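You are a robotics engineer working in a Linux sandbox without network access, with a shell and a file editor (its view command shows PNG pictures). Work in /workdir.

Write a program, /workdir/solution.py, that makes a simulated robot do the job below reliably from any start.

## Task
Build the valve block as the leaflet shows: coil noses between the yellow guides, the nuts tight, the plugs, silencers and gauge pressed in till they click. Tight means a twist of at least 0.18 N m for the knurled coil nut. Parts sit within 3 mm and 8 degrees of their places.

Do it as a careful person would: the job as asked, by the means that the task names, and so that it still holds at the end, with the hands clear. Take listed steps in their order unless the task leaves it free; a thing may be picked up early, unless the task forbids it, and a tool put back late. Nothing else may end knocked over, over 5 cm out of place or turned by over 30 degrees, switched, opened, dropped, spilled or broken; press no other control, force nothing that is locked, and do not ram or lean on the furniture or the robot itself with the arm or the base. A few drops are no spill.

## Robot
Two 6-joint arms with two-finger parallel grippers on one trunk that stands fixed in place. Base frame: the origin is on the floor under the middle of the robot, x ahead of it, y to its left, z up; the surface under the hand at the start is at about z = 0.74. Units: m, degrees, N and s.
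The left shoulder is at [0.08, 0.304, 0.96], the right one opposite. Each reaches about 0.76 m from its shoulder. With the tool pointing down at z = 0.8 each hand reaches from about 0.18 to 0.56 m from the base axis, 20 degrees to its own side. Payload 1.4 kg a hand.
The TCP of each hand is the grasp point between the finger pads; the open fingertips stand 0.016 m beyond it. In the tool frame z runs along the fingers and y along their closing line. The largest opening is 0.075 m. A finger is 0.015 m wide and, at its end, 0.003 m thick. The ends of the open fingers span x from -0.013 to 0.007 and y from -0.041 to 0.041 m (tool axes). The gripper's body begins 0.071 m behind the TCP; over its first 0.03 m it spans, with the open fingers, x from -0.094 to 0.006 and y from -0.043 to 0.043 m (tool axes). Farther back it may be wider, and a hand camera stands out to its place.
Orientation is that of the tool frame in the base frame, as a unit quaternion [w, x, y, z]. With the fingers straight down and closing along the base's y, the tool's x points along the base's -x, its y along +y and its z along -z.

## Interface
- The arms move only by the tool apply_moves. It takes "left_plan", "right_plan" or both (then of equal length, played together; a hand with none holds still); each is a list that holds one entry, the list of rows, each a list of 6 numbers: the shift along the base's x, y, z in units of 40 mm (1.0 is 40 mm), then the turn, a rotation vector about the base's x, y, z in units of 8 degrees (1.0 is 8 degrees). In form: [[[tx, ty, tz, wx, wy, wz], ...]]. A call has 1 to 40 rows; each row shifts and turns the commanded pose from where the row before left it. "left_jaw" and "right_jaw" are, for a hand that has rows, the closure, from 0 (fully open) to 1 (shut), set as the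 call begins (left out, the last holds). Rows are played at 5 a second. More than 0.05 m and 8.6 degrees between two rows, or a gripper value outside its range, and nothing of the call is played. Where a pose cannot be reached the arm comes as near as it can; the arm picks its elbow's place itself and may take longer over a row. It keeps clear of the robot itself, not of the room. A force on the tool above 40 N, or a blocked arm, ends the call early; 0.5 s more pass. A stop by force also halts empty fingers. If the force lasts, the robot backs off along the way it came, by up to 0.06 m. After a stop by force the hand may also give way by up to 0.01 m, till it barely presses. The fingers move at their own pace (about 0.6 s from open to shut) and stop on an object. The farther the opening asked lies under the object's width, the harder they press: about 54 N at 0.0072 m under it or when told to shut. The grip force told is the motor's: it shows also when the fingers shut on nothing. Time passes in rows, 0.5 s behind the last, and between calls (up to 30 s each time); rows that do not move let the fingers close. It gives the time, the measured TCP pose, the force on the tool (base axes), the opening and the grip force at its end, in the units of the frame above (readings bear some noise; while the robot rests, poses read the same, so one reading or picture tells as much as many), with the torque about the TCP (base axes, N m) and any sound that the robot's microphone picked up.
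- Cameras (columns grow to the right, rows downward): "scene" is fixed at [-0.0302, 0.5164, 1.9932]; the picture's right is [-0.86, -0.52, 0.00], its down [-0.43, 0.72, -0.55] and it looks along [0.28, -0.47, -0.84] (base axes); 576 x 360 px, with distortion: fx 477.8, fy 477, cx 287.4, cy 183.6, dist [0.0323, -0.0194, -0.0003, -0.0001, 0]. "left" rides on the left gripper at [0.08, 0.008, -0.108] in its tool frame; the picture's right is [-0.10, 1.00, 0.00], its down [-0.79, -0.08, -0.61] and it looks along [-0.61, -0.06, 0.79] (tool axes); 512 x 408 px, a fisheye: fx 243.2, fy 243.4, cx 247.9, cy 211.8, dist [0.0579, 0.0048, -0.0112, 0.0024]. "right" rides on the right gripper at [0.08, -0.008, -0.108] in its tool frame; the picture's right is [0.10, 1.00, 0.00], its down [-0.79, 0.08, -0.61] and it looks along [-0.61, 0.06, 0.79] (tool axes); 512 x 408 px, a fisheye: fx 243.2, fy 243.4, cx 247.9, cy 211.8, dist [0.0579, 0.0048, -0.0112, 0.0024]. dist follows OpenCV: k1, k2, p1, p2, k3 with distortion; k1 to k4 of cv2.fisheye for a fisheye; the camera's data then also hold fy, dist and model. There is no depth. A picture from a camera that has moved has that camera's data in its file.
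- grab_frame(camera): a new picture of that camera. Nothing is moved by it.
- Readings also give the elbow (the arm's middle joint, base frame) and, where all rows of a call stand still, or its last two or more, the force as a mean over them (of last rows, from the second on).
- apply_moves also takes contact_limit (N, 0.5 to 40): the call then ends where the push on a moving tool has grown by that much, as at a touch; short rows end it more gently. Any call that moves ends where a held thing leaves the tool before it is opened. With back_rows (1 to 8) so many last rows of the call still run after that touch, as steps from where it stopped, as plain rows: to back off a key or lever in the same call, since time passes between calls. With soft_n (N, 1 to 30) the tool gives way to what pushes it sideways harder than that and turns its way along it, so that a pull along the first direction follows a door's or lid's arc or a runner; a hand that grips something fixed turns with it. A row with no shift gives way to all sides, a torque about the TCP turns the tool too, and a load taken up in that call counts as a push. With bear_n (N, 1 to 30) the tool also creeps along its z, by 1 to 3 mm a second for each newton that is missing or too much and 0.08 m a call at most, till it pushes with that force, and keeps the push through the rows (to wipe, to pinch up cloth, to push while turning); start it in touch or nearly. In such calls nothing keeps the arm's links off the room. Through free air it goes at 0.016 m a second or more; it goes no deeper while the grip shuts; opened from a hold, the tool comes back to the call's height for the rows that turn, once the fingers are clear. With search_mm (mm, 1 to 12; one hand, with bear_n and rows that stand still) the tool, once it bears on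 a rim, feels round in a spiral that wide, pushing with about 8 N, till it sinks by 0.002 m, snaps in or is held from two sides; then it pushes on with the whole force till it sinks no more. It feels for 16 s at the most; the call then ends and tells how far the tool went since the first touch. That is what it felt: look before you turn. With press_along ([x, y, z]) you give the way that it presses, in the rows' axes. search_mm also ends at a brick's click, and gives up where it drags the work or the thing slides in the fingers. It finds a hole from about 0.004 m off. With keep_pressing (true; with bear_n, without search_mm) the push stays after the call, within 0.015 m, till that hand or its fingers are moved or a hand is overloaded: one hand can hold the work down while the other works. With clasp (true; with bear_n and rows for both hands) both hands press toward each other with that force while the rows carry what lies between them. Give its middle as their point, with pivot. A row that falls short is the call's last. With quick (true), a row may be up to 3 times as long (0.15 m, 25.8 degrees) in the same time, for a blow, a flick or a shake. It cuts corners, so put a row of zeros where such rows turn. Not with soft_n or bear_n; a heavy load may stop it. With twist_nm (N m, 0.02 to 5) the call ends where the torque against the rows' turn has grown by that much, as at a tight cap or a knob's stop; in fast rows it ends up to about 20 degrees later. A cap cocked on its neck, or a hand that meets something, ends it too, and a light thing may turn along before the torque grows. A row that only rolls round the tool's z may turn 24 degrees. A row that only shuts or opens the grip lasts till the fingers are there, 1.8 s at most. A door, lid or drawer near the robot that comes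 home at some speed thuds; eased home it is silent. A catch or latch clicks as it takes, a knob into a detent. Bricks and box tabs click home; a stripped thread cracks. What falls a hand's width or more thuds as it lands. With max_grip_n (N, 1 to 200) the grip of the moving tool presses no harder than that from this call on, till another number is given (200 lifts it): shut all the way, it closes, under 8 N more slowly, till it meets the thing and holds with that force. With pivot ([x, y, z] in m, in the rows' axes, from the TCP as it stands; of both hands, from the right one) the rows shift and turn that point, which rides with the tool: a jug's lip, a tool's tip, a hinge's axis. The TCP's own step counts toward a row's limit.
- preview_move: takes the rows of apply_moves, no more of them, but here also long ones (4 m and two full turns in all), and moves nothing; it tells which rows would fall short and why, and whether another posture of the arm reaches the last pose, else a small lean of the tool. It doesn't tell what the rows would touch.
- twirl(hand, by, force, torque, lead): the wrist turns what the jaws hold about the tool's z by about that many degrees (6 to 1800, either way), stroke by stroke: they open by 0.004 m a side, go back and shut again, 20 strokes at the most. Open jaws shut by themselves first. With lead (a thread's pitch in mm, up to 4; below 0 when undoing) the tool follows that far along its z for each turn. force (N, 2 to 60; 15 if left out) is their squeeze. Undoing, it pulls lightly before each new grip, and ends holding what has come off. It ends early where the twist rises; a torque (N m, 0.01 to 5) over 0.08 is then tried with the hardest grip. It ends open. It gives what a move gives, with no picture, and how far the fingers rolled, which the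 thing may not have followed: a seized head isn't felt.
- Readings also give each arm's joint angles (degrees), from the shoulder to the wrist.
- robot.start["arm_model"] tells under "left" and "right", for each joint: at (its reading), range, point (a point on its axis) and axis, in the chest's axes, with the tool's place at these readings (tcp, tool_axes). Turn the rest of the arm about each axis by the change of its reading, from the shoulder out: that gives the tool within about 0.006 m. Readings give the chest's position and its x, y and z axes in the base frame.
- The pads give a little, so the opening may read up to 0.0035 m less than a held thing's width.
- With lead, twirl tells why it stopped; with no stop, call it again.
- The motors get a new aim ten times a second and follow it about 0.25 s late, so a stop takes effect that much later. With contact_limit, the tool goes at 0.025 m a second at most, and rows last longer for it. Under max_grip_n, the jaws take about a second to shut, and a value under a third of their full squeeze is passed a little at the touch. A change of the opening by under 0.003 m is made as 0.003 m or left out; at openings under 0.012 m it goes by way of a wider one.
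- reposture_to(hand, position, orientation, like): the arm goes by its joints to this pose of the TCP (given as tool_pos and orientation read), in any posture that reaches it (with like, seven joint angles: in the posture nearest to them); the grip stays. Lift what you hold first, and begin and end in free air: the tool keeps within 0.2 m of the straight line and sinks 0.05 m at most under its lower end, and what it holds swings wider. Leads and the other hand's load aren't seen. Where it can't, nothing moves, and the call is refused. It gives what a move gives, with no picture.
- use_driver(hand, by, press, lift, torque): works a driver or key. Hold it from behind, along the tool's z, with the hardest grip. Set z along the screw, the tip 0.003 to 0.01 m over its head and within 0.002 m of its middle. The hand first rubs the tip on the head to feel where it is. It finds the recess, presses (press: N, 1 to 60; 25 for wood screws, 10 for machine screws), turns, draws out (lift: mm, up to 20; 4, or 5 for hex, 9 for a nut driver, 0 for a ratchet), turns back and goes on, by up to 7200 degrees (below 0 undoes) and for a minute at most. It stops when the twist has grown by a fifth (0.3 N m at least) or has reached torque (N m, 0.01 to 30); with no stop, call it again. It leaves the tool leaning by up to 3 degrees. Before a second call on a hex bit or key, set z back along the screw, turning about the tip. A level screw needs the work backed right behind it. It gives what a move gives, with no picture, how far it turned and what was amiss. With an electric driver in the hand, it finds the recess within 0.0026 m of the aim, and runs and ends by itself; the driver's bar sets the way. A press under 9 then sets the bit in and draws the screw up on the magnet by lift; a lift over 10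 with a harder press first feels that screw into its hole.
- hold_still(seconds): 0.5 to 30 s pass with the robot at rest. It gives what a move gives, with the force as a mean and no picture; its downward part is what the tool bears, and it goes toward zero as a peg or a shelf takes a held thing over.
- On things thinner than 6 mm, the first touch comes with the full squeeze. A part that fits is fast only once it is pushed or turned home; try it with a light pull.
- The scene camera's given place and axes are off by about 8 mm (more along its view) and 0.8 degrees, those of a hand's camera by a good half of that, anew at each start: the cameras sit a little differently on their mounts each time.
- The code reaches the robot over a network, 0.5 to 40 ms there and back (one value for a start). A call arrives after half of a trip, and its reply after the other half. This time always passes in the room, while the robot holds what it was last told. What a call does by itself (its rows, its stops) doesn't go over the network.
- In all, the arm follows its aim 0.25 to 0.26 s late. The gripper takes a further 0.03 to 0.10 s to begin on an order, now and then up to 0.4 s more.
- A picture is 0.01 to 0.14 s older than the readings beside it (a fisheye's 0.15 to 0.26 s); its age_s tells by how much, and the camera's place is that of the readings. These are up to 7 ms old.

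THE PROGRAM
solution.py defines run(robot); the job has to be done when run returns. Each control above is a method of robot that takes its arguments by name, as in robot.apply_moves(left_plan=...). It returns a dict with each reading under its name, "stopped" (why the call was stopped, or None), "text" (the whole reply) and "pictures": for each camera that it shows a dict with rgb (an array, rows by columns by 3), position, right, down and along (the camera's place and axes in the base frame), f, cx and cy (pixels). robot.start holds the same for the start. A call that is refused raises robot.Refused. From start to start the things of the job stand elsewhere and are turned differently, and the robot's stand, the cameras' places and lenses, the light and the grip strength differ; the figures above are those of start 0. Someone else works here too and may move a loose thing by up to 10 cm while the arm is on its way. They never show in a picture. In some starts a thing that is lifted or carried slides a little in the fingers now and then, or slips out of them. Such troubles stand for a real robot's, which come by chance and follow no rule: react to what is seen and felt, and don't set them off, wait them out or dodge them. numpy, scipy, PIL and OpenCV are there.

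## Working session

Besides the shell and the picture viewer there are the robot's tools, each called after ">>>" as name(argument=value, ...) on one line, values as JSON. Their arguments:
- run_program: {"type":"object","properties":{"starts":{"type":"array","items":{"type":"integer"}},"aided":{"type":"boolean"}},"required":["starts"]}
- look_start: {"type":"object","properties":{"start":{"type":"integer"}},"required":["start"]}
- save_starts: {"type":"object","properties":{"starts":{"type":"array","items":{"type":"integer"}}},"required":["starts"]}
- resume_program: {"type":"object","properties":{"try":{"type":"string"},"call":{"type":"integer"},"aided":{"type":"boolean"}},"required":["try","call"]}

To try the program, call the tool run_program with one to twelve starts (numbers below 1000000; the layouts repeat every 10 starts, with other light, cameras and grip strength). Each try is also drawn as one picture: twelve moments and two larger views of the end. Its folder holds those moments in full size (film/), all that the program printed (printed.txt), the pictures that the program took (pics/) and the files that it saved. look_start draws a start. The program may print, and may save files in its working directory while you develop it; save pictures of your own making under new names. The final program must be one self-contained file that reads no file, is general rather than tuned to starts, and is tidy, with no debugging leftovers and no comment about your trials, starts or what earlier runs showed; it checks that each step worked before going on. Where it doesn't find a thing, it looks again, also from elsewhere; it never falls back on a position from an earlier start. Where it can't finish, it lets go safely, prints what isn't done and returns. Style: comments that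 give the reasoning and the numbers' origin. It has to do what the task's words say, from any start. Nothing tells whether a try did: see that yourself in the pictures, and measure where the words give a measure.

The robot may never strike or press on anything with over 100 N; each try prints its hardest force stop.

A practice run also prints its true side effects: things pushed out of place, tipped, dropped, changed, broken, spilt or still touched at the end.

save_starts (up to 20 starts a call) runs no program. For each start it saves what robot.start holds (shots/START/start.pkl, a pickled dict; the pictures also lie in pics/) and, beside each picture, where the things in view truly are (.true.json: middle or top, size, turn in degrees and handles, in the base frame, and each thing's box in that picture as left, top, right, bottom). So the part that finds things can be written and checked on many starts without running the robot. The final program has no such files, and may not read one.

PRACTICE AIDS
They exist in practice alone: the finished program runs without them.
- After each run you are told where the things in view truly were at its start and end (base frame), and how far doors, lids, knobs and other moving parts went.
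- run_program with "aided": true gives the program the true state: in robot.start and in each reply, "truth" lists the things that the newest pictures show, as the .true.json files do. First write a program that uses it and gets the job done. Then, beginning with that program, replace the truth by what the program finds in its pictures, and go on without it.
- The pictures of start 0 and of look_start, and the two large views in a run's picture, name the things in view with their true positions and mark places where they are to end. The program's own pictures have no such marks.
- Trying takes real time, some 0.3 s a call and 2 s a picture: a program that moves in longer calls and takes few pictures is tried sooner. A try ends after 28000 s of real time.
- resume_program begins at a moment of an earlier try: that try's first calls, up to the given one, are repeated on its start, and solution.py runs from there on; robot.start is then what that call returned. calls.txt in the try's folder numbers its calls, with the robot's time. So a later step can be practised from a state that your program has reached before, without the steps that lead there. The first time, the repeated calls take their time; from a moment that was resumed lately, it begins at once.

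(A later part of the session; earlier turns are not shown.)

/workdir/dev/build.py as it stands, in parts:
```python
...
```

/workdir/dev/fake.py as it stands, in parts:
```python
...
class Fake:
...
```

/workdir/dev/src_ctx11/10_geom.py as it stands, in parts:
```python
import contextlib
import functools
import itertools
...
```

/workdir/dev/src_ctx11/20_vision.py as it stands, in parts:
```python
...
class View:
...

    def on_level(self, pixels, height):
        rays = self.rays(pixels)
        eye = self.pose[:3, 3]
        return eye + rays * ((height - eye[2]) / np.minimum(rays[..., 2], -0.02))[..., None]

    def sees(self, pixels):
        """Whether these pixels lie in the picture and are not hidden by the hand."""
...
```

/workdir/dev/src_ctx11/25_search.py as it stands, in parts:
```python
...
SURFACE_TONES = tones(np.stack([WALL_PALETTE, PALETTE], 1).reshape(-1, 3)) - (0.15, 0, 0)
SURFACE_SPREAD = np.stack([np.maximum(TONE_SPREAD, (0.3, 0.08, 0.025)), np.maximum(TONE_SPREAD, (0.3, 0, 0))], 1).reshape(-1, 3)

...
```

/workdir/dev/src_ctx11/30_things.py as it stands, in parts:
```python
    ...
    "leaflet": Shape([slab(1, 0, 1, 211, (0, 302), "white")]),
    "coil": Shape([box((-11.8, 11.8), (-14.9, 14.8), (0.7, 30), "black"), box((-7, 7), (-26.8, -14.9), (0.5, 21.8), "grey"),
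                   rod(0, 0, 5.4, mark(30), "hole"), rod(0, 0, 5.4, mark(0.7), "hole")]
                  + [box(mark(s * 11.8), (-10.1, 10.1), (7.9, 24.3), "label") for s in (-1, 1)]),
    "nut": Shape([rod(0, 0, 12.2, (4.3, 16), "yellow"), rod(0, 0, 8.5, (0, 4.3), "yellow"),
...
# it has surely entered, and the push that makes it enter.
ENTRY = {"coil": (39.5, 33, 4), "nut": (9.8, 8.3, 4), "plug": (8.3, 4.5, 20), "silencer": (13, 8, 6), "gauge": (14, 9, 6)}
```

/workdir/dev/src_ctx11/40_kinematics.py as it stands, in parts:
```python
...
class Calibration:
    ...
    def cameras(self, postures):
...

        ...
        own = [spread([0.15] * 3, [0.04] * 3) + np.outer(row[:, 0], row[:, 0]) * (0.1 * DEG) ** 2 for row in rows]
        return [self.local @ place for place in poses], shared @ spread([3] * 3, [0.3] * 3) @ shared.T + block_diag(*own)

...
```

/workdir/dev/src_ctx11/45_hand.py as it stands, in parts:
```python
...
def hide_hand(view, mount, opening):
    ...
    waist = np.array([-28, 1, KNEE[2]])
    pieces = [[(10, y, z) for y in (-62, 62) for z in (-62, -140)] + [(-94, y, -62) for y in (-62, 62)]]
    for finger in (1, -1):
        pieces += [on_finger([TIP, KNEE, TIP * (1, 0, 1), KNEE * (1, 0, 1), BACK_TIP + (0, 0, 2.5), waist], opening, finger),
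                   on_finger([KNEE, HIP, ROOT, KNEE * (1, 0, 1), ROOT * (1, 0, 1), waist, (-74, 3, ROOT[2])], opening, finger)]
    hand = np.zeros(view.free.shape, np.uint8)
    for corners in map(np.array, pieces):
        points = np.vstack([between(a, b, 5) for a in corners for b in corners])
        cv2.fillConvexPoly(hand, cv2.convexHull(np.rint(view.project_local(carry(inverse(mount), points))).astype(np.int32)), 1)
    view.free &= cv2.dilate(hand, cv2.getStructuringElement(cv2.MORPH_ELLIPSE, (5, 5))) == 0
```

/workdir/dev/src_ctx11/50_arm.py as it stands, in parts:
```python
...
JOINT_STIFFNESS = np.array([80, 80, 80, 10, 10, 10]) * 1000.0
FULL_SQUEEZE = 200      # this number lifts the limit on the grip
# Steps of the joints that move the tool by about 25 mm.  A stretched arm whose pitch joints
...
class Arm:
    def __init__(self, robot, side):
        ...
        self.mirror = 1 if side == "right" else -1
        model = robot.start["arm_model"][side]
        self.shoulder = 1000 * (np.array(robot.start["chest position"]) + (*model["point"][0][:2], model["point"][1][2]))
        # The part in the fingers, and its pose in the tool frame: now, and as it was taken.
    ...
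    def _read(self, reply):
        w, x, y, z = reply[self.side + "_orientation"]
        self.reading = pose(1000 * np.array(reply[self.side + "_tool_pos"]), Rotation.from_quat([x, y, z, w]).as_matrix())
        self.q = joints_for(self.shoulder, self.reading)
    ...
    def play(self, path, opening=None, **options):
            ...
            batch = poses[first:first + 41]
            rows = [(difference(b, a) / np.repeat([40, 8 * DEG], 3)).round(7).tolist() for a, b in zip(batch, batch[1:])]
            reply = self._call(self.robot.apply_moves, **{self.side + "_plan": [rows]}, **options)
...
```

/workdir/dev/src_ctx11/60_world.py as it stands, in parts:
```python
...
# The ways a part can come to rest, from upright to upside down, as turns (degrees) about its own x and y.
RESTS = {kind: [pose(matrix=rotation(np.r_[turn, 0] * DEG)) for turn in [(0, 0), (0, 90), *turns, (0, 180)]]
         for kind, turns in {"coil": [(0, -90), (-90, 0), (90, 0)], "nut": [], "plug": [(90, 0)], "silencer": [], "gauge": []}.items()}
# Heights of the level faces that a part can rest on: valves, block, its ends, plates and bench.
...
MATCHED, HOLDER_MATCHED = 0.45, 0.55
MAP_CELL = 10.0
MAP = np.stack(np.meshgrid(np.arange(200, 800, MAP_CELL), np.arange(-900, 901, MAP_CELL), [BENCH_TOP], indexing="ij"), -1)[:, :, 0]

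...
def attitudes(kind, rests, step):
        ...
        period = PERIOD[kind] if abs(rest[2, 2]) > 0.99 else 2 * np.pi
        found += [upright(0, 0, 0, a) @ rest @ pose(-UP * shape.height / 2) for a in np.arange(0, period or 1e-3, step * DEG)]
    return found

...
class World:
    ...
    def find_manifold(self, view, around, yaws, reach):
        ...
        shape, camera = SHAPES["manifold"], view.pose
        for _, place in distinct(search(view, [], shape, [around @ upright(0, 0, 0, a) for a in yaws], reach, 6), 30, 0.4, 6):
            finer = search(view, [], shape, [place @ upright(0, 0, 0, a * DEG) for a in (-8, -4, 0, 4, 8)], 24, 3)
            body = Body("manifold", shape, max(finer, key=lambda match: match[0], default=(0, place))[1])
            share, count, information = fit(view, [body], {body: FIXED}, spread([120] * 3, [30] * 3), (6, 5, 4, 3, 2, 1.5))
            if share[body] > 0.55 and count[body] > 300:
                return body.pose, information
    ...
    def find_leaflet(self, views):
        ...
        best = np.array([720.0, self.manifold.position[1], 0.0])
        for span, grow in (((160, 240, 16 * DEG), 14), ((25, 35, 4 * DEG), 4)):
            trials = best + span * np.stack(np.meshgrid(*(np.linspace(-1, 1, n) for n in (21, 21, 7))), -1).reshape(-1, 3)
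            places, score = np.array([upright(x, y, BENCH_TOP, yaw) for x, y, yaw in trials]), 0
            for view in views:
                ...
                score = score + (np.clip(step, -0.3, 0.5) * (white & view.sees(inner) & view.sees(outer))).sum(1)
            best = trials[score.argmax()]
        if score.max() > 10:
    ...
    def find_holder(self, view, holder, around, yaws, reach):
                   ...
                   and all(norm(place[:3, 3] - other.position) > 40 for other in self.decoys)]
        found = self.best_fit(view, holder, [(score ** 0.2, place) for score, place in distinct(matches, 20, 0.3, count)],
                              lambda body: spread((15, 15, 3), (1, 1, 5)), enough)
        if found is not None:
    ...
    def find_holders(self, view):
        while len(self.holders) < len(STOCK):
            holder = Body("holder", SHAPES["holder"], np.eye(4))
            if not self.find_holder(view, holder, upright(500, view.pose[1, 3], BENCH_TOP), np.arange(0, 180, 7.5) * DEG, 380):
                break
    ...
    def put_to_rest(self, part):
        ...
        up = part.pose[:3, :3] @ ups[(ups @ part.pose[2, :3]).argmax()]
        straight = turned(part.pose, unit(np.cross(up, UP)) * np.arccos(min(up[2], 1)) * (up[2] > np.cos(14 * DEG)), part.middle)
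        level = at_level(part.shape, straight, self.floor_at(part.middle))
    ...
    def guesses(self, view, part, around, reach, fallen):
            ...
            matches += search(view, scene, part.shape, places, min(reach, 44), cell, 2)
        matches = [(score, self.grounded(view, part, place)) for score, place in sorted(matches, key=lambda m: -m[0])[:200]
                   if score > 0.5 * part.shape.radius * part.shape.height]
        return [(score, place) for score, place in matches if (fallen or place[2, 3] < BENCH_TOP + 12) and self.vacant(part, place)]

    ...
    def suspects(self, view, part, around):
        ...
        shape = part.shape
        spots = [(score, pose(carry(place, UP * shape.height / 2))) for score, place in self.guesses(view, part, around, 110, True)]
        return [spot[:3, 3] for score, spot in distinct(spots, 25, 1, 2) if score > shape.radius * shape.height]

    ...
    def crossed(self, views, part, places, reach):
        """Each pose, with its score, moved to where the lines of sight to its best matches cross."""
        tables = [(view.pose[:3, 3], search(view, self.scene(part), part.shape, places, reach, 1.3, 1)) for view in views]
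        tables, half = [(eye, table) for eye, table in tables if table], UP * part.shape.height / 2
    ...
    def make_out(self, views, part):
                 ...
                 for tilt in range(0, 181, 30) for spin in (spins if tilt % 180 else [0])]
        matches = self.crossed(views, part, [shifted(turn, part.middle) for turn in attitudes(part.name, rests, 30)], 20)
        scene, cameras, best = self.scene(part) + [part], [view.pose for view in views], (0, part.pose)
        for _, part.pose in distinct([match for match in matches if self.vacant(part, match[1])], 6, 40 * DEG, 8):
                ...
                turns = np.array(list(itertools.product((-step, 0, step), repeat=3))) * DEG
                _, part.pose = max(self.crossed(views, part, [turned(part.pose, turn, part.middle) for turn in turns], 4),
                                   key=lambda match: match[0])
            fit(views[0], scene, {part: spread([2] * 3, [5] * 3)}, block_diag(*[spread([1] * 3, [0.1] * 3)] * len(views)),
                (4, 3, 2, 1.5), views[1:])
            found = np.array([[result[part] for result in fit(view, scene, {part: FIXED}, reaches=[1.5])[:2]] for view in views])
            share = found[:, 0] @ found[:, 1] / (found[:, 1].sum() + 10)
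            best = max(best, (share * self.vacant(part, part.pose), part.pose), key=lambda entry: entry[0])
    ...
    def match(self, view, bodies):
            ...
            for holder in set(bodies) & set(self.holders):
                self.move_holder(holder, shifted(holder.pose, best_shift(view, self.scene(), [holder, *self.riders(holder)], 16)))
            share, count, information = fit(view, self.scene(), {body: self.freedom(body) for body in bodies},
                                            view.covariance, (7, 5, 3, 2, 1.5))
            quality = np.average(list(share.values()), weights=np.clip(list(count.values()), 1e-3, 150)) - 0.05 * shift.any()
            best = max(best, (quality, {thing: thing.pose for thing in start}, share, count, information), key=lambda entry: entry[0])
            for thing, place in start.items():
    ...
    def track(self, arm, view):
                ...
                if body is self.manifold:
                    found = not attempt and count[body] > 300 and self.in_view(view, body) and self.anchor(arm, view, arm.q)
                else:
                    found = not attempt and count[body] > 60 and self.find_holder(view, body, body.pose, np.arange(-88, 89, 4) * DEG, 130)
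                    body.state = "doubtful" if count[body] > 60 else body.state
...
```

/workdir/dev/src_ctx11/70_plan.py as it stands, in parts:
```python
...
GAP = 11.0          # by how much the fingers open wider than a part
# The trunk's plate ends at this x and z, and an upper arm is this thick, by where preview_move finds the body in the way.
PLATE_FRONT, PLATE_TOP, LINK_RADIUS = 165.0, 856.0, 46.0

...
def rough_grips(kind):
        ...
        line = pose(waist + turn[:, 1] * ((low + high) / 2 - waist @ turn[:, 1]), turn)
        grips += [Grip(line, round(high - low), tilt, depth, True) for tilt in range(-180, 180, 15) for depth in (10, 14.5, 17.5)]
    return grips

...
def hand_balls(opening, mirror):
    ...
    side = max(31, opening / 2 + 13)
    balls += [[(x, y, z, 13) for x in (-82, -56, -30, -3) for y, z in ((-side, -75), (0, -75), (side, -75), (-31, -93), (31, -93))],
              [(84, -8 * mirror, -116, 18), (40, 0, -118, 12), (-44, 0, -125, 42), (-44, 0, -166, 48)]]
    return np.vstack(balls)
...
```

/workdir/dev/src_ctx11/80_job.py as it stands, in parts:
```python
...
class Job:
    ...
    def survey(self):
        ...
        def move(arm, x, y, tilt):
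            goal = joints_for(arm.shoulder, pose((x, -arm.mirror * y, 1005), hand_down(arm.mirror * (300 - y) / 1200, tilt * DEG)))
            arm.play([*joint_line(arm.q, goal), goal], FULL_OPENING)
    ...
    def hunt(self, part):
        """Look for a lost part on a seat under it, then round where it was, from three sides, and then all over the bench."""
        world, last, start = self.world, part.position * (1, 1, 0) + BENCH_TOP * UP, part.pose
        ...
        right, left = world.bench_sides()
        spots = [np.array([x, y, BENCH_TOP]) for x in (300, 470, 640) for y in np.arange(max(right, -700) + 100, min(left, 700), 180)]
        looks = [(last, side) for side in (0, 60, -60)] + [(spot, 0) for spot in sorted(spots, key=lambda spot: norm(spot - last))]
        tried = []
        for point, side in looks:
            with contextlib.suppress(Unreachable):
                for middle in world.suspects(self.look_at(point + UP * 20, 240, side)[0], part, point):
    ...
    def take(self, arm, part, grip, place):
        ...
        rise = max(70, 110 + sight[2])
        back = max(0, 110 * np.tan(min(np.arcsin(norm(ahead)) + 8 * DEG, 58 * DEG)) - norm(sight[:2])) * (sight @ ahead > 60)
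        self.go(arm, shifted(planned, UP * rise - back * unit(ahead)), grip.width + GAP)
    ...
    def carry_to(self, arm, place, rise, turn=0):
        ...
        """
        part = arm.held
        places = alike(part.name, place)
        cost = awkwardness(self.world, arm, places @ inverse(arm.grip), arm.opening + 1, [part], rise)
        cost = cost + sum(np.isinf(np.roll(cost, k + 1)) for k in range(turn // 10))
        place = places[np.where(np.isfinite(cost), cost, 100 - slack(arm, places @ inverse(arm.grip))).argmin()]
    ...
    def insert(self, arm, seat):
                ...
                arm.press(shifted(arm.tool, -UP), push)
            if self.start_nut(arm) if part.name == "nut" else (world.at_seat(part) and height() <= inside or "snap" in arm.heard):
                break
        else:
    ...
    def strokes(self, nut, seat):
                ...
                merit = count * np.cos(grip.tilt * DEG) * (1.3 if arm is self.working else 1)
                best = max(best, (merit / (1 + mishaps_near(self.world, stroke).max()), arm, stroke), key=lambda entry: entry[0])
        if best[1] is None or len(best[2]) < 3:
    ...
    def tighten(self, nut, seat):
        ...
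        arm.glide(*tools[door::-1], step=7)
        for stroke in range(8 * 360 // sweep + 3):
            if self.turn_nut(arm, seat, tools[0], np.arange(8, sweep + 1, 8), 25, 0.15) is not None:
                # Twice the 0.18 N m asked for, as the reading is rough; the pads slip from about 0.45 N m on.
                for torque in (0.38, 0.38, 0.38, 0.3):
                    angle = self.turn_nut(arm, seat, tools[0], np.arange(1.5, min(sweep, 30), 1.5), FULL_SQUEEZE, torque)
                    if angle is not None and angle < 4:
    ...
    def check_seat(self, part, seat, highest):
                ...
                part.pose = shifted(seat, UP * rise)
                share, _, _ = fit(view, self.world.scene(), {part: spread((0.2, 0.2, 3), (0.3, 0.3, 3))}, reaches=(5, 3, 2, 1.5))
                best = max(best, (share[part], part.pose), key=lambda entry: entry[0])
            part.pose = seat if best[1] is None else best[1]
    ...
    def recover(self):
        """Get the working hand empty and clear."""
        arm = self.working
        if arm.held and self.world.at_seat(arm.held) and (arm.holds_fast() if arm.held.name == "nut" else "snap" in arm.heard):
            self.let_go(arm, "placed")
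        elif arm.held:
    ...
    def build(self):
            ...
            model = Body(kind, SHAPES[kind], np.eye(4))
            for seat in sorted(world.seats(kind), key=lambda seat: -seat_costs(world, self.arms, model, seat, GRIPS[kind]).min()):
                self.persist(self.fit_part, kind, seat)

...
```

```bash
cd /workdir && cat > dev/e70.py <<'E'
from ed import sub
sub('src/10_geom.py', 'import contextlib\n', '''"""Builds the valve block: three coils, their nuts, three plugs, two silencers and the gauge, in the leaflet's order.

The arms' readings are degrees off, so all is measured with the hand cameras: models of the things
are fitted to the pictures' edges, and the bolted manifold calibrates both arms on the way.  Each
part is looked at before it is gripped, in the fingers, and on its seat.  A nut is done when it
bears twice the twist asked for, a push fit when its click was heard.  After any trouble the hand
is emptied, the scene is looked at again and the step is planned anew.
"""

import contextlib
''')
sub('src/20_vision.py', '''    def on_level(self, pixels, height):
        rays = self.rays(pixels)
        eye = self.pose[:3, 3]
        return eye + rays * ((height - eye[2]) / np.minimum(rays[..., 2], -0.02))[..., None]

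''', '')
sub('src/25_search.py', '''SURFACE_SPREAD = np.stack([np.maximum(TONE_SPREAD, (0.3, 0.08, 0.025)), np.maximum(TONE_SPREAD, (0.3, 0, 0))], 1).reshape(-1, 3)''',
'''SURFACE_SPREAD = np.maximum(TONE_SPREAD[:, None], [(0.3, 0.08, 0.025), (0.3, 0, 0)]).reshape(-1, 3)''')
sub('src/30_things.py', '''    "coil": Shape([box((-11.8, 11.8), (-14.9, 14.8), (0.7, 30), "black"), box((-7, 7), (-26.8, -14.9), (0.5, 21.8), "grey"),
''','''    "coil": Shape([box((-11.8, 11.8), (-14.9, 14.8), (0.7, 30), "black"),
                   box((-7, 7), (-26.8, -14.9), (0.5, 21.8), "grey"),
''',
'''ENTRY = {"coil": (39.5, 33, 4), "nut": (9.8, 8.3, 4), "plug": (8.3, 4.5, 20), "silencer": (13, 8, 6), "gauge": (14, 9, 6)}''',
'''ENTRY = {"coil": (39.5, 33, 4), "nut": (9.8, 8.3, 4), "plug": (8.3, 4.5, 20),
         "silencer": (13, 8, 6), "gauge": (14, 9, 6)}''')
sub('src/40_kinematics.py','''        return [self.local @ place for place in poses], shared @ spread([3] * 3, [0.3] * 3) @ shared.T + block_diag(*own)''',
'''        covariance = shared @ spread([3] * 3, [0.3] * 3) @ shared.T + block_diag(*own)
        return [self.local @ place for place in poses], covariance''')
sub('src/45_hand.py','''    pieces = [[(10, y, z) for y in (-62, 62) for z in (-62, -140)] + [(-94, y, -62) for y in (-62, 62)]]
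    for finger in (1, -1):
        pieces += [on_finger([TIP, KNEE, TIP * (1, 0, 1), KNEE * (1, 0, 1), BACK_TIP + (0, 0, 2.5), waist], opening, finger),
                   on_finger([KNEE, HIP, ROOT, KNEE * (1, 0, 1), ROOT * (1, 0, 1), waist, (-74, 3, ROOT[2])], opening, finger)]
''','''    blade = [TIP, KNEE, TIP * (1, 0, 1), KNEE * (1, 0, 1), BACK_TIP + (0, 0, 2.5), waist]
    shank = [KNEE, HIP, ROOT, KNEE * (1, 0, 1), ROOT * (1, 0, 1), waist, (-74, 3, ROOT[2])]
    pieces = [[(10, y, z) for y in (-62, 62) for z in (-62, -140)] + [(-94, y, -62) for y in (-62, 62)]]
    pieces += [on_finger(corners, opening, finger) for finger in (1, -1) for corners in (blade, shank)]
''',
'''        cv2.fillConvexPoly(hand, cv2.convexHull(np.rint(view.project_local(carry(inverse(mount), points))).astype(np.int32)), 1)''',
'''        pixels = np.rint(view.project_local(carry(inverse(mount), points))).astype(np.int32)
        cv2.fillConvexPoly(hand, cv2.convexHull(pixels), 1)''')
sub('src/50_arm.py','''        model = robot.start["arm_model"][side]
        self.shoulder = 1000 * (np.array(robot.start["chest position"]) + (*model["point"][0][:2], model["point"][1][2]))''',
'''        points = robot.start["arm_model"][side]["point"]
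        self.shoulder = 1000 * (np.array(robot.start["chest position"]) + (*points[0][:2], points[1][2]))''',
'''        self.reading = pose(1000 * np.array(reply[self.side + "_tool_pos"]), Rotation.from_quat([x, y, z, w]).as_matrix())''',
'''        position = 1000 * np.array(reply[self.side + "_tool_pos"])
        self.reading = pose(position, Rotation.from_quat([x, y, z, w]).as_matrix())''',
'''            rows = [(difference(b, a) / np.repeat([40, 8 * DEG], 3)).round(7).tolist() for a, b in zip(batch, batch[1:])]''',
'''            rows = [(difference(b, a) / ROW_UNITS).round(7).tolist() for a, b in zip(batch, batch[1:])]''',
'''FULL_SQUEEZE = 200 ''','''ROW_UNITS = np.repeat([40, 8 * DEG], 3)
FULL_SQUEEZE = 200 ''')
sub('src/60_world.py',
'''RESTS = {kind: [pose(matrix=rotation(np.r_[turn, 0] * DEG)) for turn in [(0, 0), (0, 90), *turns, (0, 180)]]
         for kind, turns in {"coil": [(0, -90), (-90, 0), (90, 0)], "nut": [], "plug": [(90, 0)], "silencer": [], "gauge": []}.items()}''',
'''MORE_RESTS = {"coil": [(0, -90), (-90, 0), (90, 0)], "plug": [(90, 0)]}
RESTS = {kind: [pose(matrix=rotation(np.r_[turn, 0] * DEG))
                for turn in [(0, 0), (0, 90), *MORE_RESTS.get(kind, ()), (0, 180)]] for kind in PERIOD}''',
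'''MAP_CELL = 10.0
MAP = np.stack(np.meshgrid(np.arange(200, 800, MAP_CELL), np.arange(-900, 901, MAP_CELL), [BENCH_TOP], indexing="ij"), -1)[:, :, 0]''',
'''# Points 10 mm apart on the bench, as far as the arms reach.
MAP = np.array([[(x, y, BENCH_TOP) for y in range(-900, 901, 10)] for x in range(200, 800, 10)])''',
'''        found += [upright(0, 0, 0, a) @ rest @ pose(-UP * shape.height / 2) for a in np.arange(0, period or 1e-3, step * DEG)]''',
'''        found += [upright(0, 0, 0, a) @ rest @ pose(-UP * shape.height / 2)
                  for a in np.arange(0, period or 1e-3, step * DEG)]''',
'''        for _, place in distinct(search(view, [], shape, [around @ upright(0, 0, 0, a) for a in yaws], reach, 6), 30, 0.4, 6):''',
'''        matches = search(view, [], shape, [around @ upright(0, 0, 0, a) for a in yaws], reach, 6)
        for _, place in distinct(matches, 30, 0.4, 6):''',
'''            share, count, information = fit(view, [body], {body: FIXED}, spread([120] * 3, [30] * 3), (6, 5, 4, 3, 2, 1.5))''',
'''            share, count, information = fit(view, [body], {body: FIXED}, spread([120] * 3, [30] * 3),
                                            (6, 5, 4, 3, 2, 1.5))''',
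'''        for span, grow in (((160, 240, 16 * DEG), 14), ((25, 35, 4 * DEG), 4)):
            trials = best + span * np.stack(np.meshgrid(*(np.linspace(-1, 1, n) for n in (21, 21, 7))), -1).reshape(-1, 3)
            places, score = np.array([upright(x, y, BENCH_TOP, yaw) for x, y, yaw in trials]), 0''',
'''        grid = np.stack(np.meshgrid(*(np.linspace(-1, 1, n) for n in (21, 21, 7))), -1).reshape(-1, 3)
        for span, grow in (((160, 240, 16 * DEG), 14), ((25, 35, 4 * DEG), 4)):
            choices = best + span * grid
            places, score = np.array([upright(x, y, BENCH_TOP, yaw) for x, y, yaw in choices]), 0''',
'''            best = trials[score.argmax()]''','''            best = choices[score.argmax()]''',
'''        found = self.best_fit(view, holder, [(score ** 0.2, place) for score, place in distinct(matches, 20, 0.3, count)],
                              lambda body: spread((15, 15, 3), (1, 1, 5)), enough)''',
'''        matches = [(score ** 0.2, place) for score, place in distinct(matches, 20, 0.3, count)]
        found = self.best_fit(view, holder, matches, lambda body: spread((15, 15, 3), (1, 1, 5)), enough)''',
'''            holder = Body("holder", SHAPES["holder"], np.eye(4))
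            if not self.find_holder(view, holder, upright(500, view.pose[1, 3], BENCH_TOP), np.arange(0, 180, 7.5) * DEG, 380):''',
'''            holder, around = Body("holder", SHAPES["holder"], np.eye(4)), upright(500, view.pose[1, 3], BENCH_TOP)
            if not self.find_holder(view, holder, around, np.arange(0, 180, 7.5) * DEG, 380):''',
'''        straight = turned(part.pose, unit(np.cross(up, UP)) * np.arccos(min(up[2], 1)) * (up[2] > np.cos(14 * DEG)), part.middle)''',
'''        lean = np.arccos(min(up[2], 1))
        straight = turned(part.pose, unit(np.cross(up, UP)) * lean * (lean < 14 * DEG), part.middle)''',
'''        matches = [(score, self.grounded(view, part, place)) for score, place in sorted(matches, key=lambda m: -m[0])[:200]
                   if score > 0.5 * part.shape.radius * part.shape.height]
        return [(score, place) for score, place in matches if (fallen or place[2, 3] < BENCH_TOP + 12) and self.vacant(part, place)]''',
'''        matches.sort(key=lambda match: -match[0])
        matches = [(score, self.grounded(view, part, place)) for score, place in matches[:200]
                   if score > 0.5 * part.shape.radius * part.shape.height]
        return [(score, place) for score, place in matches
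                if (fallen or place[2, 3] < BENCH_TOP + 12) and self.vacant(part, place)]''',
'''        spots = [(score, pose(carry(place, UP * shape.height / 2))) for score, place in self.guesses(view, part, around, 110, True)]''',
'''        spots = [(score, pose(carry(place, UP * shape.height / 2)))
                 for score, place in self.guesses(view, part, around, 110, True)]''',
'''        tables = [(view.pose[:3, 3], search(view, self.scene(part), part.shape, places, reach, 1.3, 1)) for view in views]''',
'''        scene = self.scene(part)
        tables = [(view.pose[:3, 3], search(view, scene, part.shape, places, reach, 1.3, 1)) for view in views]''',
'''        matches = self.crossed(views, part, [shifted(turn, part.middle) for turn in attitudes(part.name, rests, 30)], 20)
''','''        places = [shifted(turn, part.middle) for turn in attitudes(part.name, rests, 30)]
        matches = self.crossed(views, part, places, 20)
''',
'''                _, part.pose = max(self.crossed(views, part, [turned(part.pose, turn, part.middle) for turn in turns], 4),
                                   key=lambda match: match[0])
            fit(views[0], scene, {part: spread([2] * 3, [5] * 3)}, block_diag(*[spread([1] * 3, [0.1] * 3)] * len(views)),
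                (4, 3, 2, 1.5), views[1:])
            found = np.array([[result[part] for result in fit(view, scene, {part: FIXED}, reaches=[1.5])[:2]] for view in views])
''','''                places = [turned(part.pose, turn, part.middle) for turn in turns]
                _, part.pose = max(self.crossed(views, part, places, 4), key=lambda match: match[0])
            fit(views[0], scene, {part: spread([2] * 3, [5] * 3)},
                block_diag(*[spread([1] * 3, [0.1] * 3)] * len(views)), (4, 3, 2, 1.5), views[1:])
            found = np.array([[result[part] for result in fit(view, scene, {part: FIXED}, reaches=[1.5])[:2]]
                              for view in views])
''',
'''                self.move_holder(holder, shifted(holder.pose, best_shift(view, self.scene(), [holder, *self.riders(holder)], 16)))''',
'''                drift = best_shift(view, self.scene(), [holder, *self.riders(holder)], 16)
                self.move_holder(holder, shifted(holder.pose, drift))''',
'''            quality = np.average(list(share.values()), weights=np.clip(list(count.values()), 1e-3, 150)) - 0.05 * shift.any()
            best = max(best, (quality, {thing: thing.pose for thing in start}, share, count, information), key=lambda entry: entry[0])''',
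'''            weights = np.clip(list(count.values()), 1e-3, 150)
            quality = np.average(list(share.values()), weights=weights) - 0.05 * shift.any()
            if quality > best[0]:
                best = (quality, {thing: thing.pose for thing in start}, share, count, information)''',
'''                    found = not attempt and count[body] > 300 and self.in_view(view, body) and self.anchor(arm, view, arm.q)
                else:
                    found = not attempt and count[body] > 60 and self.find_holder(view, body, body.pose, np.arange(-88, 89, 4) * DEG, 130)''',
'''                    found = (not attempt and count[body] > 300 and self.in_view(view, body)
                             and self.anchor(arm, view, arm.q))
                else:
                    found = (not attempt and count[body] > 60
                             and self.find_holder(view, body, body.pose, np.arange(-88, 89, 4) * DEG, 130))''')
sub('src/70_plan.py',
'''# The trunk's plate ends at this x and z, and an upper arm is this thick, by where preview_move finds the body in the way.''',
'''# The trunk's plate ends at this x and z, and an upper arm is this thick, by where
# preview_move finds the body in the way.''',
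'''        grips += [Grip(line, round(high - low), tilt, depth, True) for tilt in range(-180, 180, 15) for depth in (10, 14.5, 17.5)]''',
'''        grips += [Grip(line, round(high - low), tilt, depth, True)
                  for tilt in range(-180, 180, 15) for depth in (10, 14.5, 17.5)]''',
'''    balls += [[(x, y, z, 13) for x in (-82, -56, -30, -3) for y, z in ((-side, -75), (0, -75), (side, -75), (-31, -93), (31, -93))],
''','''    section = ((-side, -75), (0, -75), (side, -75), (-31, -93), (31, -93))
    balls += [[(x, y, z, 13) for x in (-82, -56, -30, -3) for y, z in section],
''')
sub('src/80_job.py',
'''            goal = joints_for(arm.shoulder, pose((x, -arm.mirror * y, 1005), hand_down(arm.mirror * (300 - y) / 1200, tilt * DEG)))''',
'''            axes = hand_down(arm.mirror * (300 - y) / 1200, tilt * DEG)
            goal = joints_for(arm.shoulder, pose((x, -arm.mirror * y, 1005), axes))''',
'''        """Look for a lost part on a seat under it, then round where it was, from three sides, and then all over the bench."""''',
'''        """Look for a lost part on a seat under it, then from three sides round where it was, then all over."""''',
'''        spots = [np.array([x, y, BENCH_TOP]) for x in (300, 470, 640) for y in np.arange(max(right, -700) + 100, min(left, 700), 180)]
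        looks = [(last, side) for side in (0, 60, -60)] + [(spot, 0) for spot in sorted(spots, key=lambda spot: norm(spot - last))]
''','''        spots = [np.array([x, y, BENCH_TOP]) for x in (300, 470, 640)
                 for y in np.arange(max(right, -700) + 100, min(left, 700), 180)]
        spots.sort(key=lambda spot: norm(spot - last))
        looks = [(last, side) for side in (0, 60, -60)] + [(spot, 0) for spot in spots]
''',
'''        back = max(0, 110 * np.tan(min(np.arcsin(norm(ahead)) + 8 * DEG, 58 * DEG)) - norm(sight[:2])) * (sight @ ahead > 60)''',
'''        slope = min(np.arcsin(norm(ahead)) + 8 * DEG, 58 * DEG)
        back = max(0, 110 * np.tan(slope) - norm(sight[:2])) * (sight @ ahead > 60)''',
'''        part = arm.held
        places = np.array([at_level(part.shape, spot @ upright(0, 0, 0, a * DEG) @ pose(matrix=part.pose[:3, :3]), BENCH_TOP + rise)
''','''        part = arm.held
        attitude = pose(matrix=part.pose[:3, :3])
        places = np.array([at_level(part.shape, spot @ upright(0, 0, 0, a * DEG) @ attitude, BENCH_TOP + rise)
''',
'''            if self.start_nut(arm) if part.name == "nut" else (world.at_seat(part) and height() <= inside or "snap" in arm.heard):
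                break''',
'''            entered = world.at_seat(part) and height() <= inside or "snap" in arm.heard
            if self.start_nut(arm) if part.name == "nut" else entered:
                break''',
'''                best = max(best, (merit / (1 + mishaps_near(self.world, stroke).max()), arm, stroke), key=lambda entry: entry[0])''',
'''                merit /= 1 + mishaps_near(self.world, stroke).max()
                best = max(best, (merit, arm, stroke), key=lambda entry: entry[0])''',
'''                    angle = self.turn_nut(arm, seat, tools[0], np.arange(1.5, min(sweep, 30), 1.5), FULL_SQUEEZE, torque)''',
'''                    angle = self.turn_nut(arm, seat, tools[0], slowly, FULL_SQUEEZE, torque)''',
'''        for stroke in range(8 * 360 // sweep + 3):
            if self.turn_nut(arm, seat, tools[0], np.arange(8, sweep + 1, 8), 25, 0.15) is not None:''',
'''        briskly, slowly = np.arange(8, sweep + 1, 8), np.arange(1.5, min(sweep, 30), 1.5)
        for stroke in range(8 * 360 // sweep + 3):
            if self.turn_nut(arm, seat, tools[0], briskly, 25, 0.15) is not None:''',
'''                share, _, _ = fit(view, self.world.scene(), {part: spread((0.2, 0.2, 3), (0.3, 0.3, 3))}, reaches=(5, 3, 2, 1.5))''',
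'''                share, _, _ = fit(view, self.world.scene(), {part: spread((0.2, 0.2, 3), (0.3, 0.3, 3))},
                                  reaches=(5, 3, 2, 1.5))''',
'''        arm = self.working
        if arm.held and self.world.at_seat(arm.held) and (arm.holds_fast() if arm.held.name == "nut" else "snap" in arm.heard):''',
'''        arm = self.working
        seated = arm.held and self.world.at_seat(arm.held)
        if seated and (arm.holds_fast() if arm.held.name == "nut" else "snap" in arm.heard):''',
'''            for seat in sorted(world.seats(kind), key=lambda seat: -seat_costs(world, self.arms, model, seat, GRIPS[kind]).min()):
                self.persist(self.fit_part, kind, seat)''',
'''            ease = [-seat_costs(world, self.arms, model, seat, GRIPS[kind]).min() for seat in world.seats(kind)]
            for seat in world.seats(kind)[np.argsort(ease, kind="stable")]:
                self.persist(self.fit_part, kind, seat)''')
E
cd dev && python3 e70.py && cd .. && python3 dev/build.py && awk '{ if (length($0) > 120) print FILENAME":"FNR": "$0 }' src/*.py; grep -n MAP_CELL -r src dev/log.py dev/x8.py; python3 - <<'E'
import glob,numpy as np
def load(d):
    g={}; exec(''.join(open(f).read()+'\n' for f in sorted(glob.glob(d+'/*.py'))),g); return g
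a,b=load('/workdir/dev/src_ctx11'),load('/workdir/src')
for k in ('SURFACE_SPREAD','MAP'): print(k,a[k].shape==b[k].shape and np.allclose(a[k],b[k]), b[k].dtype)
print(list(a['RESTS']),list(b['RESTS']),all(np.allclose(a['RESTS'][k],b['RESTS'][k]) for k in a['RESTS']))
E
cat dev/log.py dev/x8.py
```

```text
2259 lines
SURFACE_SPREAD True float64
MAP True float64
['coil', 'nut', 'plug', 'silencer', 'gauge'] ['coil', 'nut', 'plug', 'silencer', 'gauge'] True
import pickle,time,traceback
np.set_printoptions(precision=1,suppress=True,linewidth=250)
WALL={}; T0=time.time(); LOGF=open('log.txt','w'); SNAPS=[]; CTX=dict(n=0,t=0,truth=None,seat=None,M=None,job=None)
NM={'fittings holder':'fittings holder','solenoid holder':'solenoid holder','indicator plug':'plug','silencer':'silencer','pressure gauge':'gauge','solenoid coil':'coil','knurled coil nut':'nut','valve manifold':'manifold'}
HT=dict(plug=14,silencer=23,gauge=21,coil=15,nut=8)
def L(*a): print(f"[{CTX['n']} {CTX['t']:.0f}]",*a,file=LOGF,flush=True)
class Spy:
    def __init__(s,r): s._r=r; s.start=r.start; s.Refused=r.Refused; s.note(r.start)
    def note(s,r):
        for t in r.get('truth') or []:
            if t['name']=='valve manifold': CTX['M']=upright(*(np.array(t['centre'][:2])*1e3),740,t['yaw']*DEG)
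    def __getattr__(s,k):
        f=getattr(s._r,k)
        def g(**kw):
            CTX['n']+=1; t0=time.time(); r=f(**kw); WALL[k]=WALL.get(k,np.zeros(2))+(1,time.time()-t0); CTX['t']=r.get('t',CTX['t']); CTX['last']=r
            if k=='grab_frame': CTX['truth']=r.get('truth')
            odd=[l for l in r['text'].split('\n') if not l.startswith(('t:','left_','right_','chest','left joints','right joints'))]
            if odd and k!='grab_frame': L('   TEXT',k,' | '.join(odd)[:300])
            return r
        return g
def short(x): return getattr(x,'side',None) or getattr(x,'name',None) or (x if isinstance(x,(str,int,float)) else x[:3,3].round() if getattr(x,'shape',0)==(4,4) else f'w{x.width} tilt{x.tilt:.0f}'+' ROUGH'*x.rough if isinstance(x,Grip) else str(x) if isinstance(x,Exception) else '')
def wrap_method(cls,name,after=None):
    f=getattr(cls,name)
    def g(s,*a,**k):
        if not after: L(name,*map(short,a))
        r=f(s,*a,**k)
        if after: after(s,r,*a)
        return r
    setattr(cls,name,g)
D6=np.array([1,1,1,1/DEG,1/DEG,1/DEG])
def rel(arm):
    if arm.held and CTX['seat'] is not None and norm(arm.held.position-CTX['seat'][:3,3])<70:
        x=inverse(CTX['seat'])@arm.held.pose; return f"foot {x[:3,3]} lean {x[:2,2]/DEG} yaw {wrap(yaw_of(x),PERIOD[arm.held.name] or 1e-9)/DEG:.1f}"
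    return f'tool {arm.tool[:3,3]}'
def true_of(w,part):
    T=[t for t in CTX['truth'] or [] if NM.get(t['name'])==part.name]
    if not T or CTX['M'] is None: return ''
    C=CTX['M']@inverse(w.manifold.pose); off=np.array((0,-6.3*(part.name=='coil'),HT[part.name])); c=carry(C@part.pose,off)
    t=min(T,key=lambda t:norm(np.array(t['centre'])*1e3-c)); tc=np.array(t['centre'])*1e3
    s=f" ERR {(c-tc)@CTX['M'][:3,:3]} tilt {t['tilt']}"
    if CTX['seat'] is not None and norm(tc-carry(C@CTX['seat'],off))<70: s+=f" TRUE {carry(inverse(C@CTX['seat']),tc)-off} yaw {wrap(t['yaw']-yaw_of(CTX['M'])/DEG,360):.0f}"
    return s
def after_play(s,r,path,*a): CTX.setdefault('zs',[]).append(s.tool[2,3]); L('  play',s.side[0],len(path),rel(s),'F',s.force,'w',round(s.opening,1))
FITS=[]; _fit=fit
def fit(view,scene,free,*a,**k):
    r=_fit(view,scene,free,*a,**k); FITS.append({b:(r[0][b],r[1][b]) for b in free}); return r
def after_look(w,r,arm,*a):
    v,seen=r if not a else (a[0][0],a[1])
    SNAPS.append(dict(tag=CTX.get('tag'),n=CTX['n'],grip=arm.grip if arm.held else None,side=arm.side,rgb=cv2.imencode('.png',np.clip(v.rgb,0,255).astype(np.uint8))[1],lens=(v.focal,v.centre,v.dist),cam=v.pose,free=np.packbits(v.free),q=arm.q,opening=arm.opening,bodies=[(b.name,b.pose,b.state) for b in w.scene()],truth=CTX['truth'],mount=arm.calibration.mount,tool=arm.tool,M=CTX['M'],seat=CTX['seat']))
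    first=next((f for f in FITS if w.manifold in f),{}); part=arm.held or CTX.get('part')
    sh=max([f[part][0] for f in FITS if part in f]+[-1]); FITS.clear()
    L('  look',' '.join(f'{b.name[:2]}{s:.2f}/{c}' for b,(s,c) in first.items() if c),'seen',len(seen),f'sh{sh:.2f}',rel(arm),true_of(w,part) if part else '','grip' if arm.held else '',as_six(arm.grip)[:3] if arm.held else '')
wrap_method(Arm,'play',after_play); wrap_method(World,'look',after_look); wrap_method(World,'look_closer',after_look)
for n in('press','feel_in'): wrap_method(Arm,n)
for n,f in list(vars(Job).items()):
    if callable(f) and n not in('__init__','nearest_arm','go','seat_costs','check_seat','note','turn_nut','persist'): wrap_method(Job,n)
wrap_method(Job,'check_seat',lambda s,r,part,seat,h:(L('MEASURE',part.name,f'{part.position[2]-seat[2,3]:.1f} sh {max(f[part][0] for f in FITS if part in f):.2f}',true_of(s.world,part)),FITS.clear()))
wrap_method(Job,'turn_nut',lambda s,r,arm,seat,tool,angles,sq,tq:L('TURN',angles[-1],sq,tq,r if r is None else round(r,1)))
_hf=Arm.holds_fast
def holds_fast(s):
    z=s.tool[2,3]; CTX['zs']=[]; r=_hf(s); L('PULL',r,f"{CTX['zs'][0]-z:.1f}",rel(s)); return r
Arm.holds_fast=holds_fast
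def _pre(name,fn):
    f=getattr(Job,name)
    def g(s,*a): fn(s,*a); return f(s,*a)
    setattr(Job,name,g)
_pre('fit_part',lambda s,k,seat:CTX.update(seat=seat)); _pre('take',lambda s,a,p,*r:CTX.update(part=p))
Job.note=lambda s,t:L('TROUBLE',t,'' if isinstance(t,Trouble) else traceback.format_exc())
wrap_method(Job,'hunt',lambda s,r,part:L('HUNTED',part.name,part.middle,'up',part.pose[2,:3],true_of(s.world,part)))
wrap_method(World,'make_out',lambda s,r,views,part:L('MAKEOUT',f'{r:.2f}',part.middle,'up',part.pose[2,:3],true_of(s,part)))
wrap_method(World,'find_holder',lambda s,r,view,h,*a:L('FINDHOLDER',h.name,r,h.position))
def dump(job=None):
    L('WALL',round(time.time()-T0),WALL,'cpu',time.process_time(),'rss',__import__('resource').getrusage(0).ru_maxrss>>10)
    pickle.dump(SNAPS,open('snaps.pkl','wb'))
_run=run; _init=Job.__init__
def _keep(s,r): CTX['job']=s; _init(s,r)
Job.__init__=_keep
def run(robot):
    try: _run(Spy(robot))
    except Exception: L(traceback.format_exc()); print(traceback.format_exc()[-300:])
    n=sum(p.state=='home' for p in CTX['job'].world.parts); L('DONE',n); print('home',n); dump()
```

```bash
cd /workdir && grep -h WALL runs/027_*/log.txt | grep -o "cpu.*"; free -m; python3 dev/build.py log.py x8.py
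```

```text
cpu 78.75602473 rss 268
cpu 111.383787966 rss 259
cpu 189.754632759 rss 375
cpu 125.961570317 rss 262
cpu 119.718780461 rss 296
cpu 186.89163321 rss 307
cpu 104.276476242 rss 279
cpu 121.538995069 rss 296
cpu 87.25828572 rss 240
cpu 116.079296361 rss 290
               total        used        free      shared  buff/cache   available
Mem:            3984         392        3192          13         652        3592
Swap:              0           0           0
2342 lines
```

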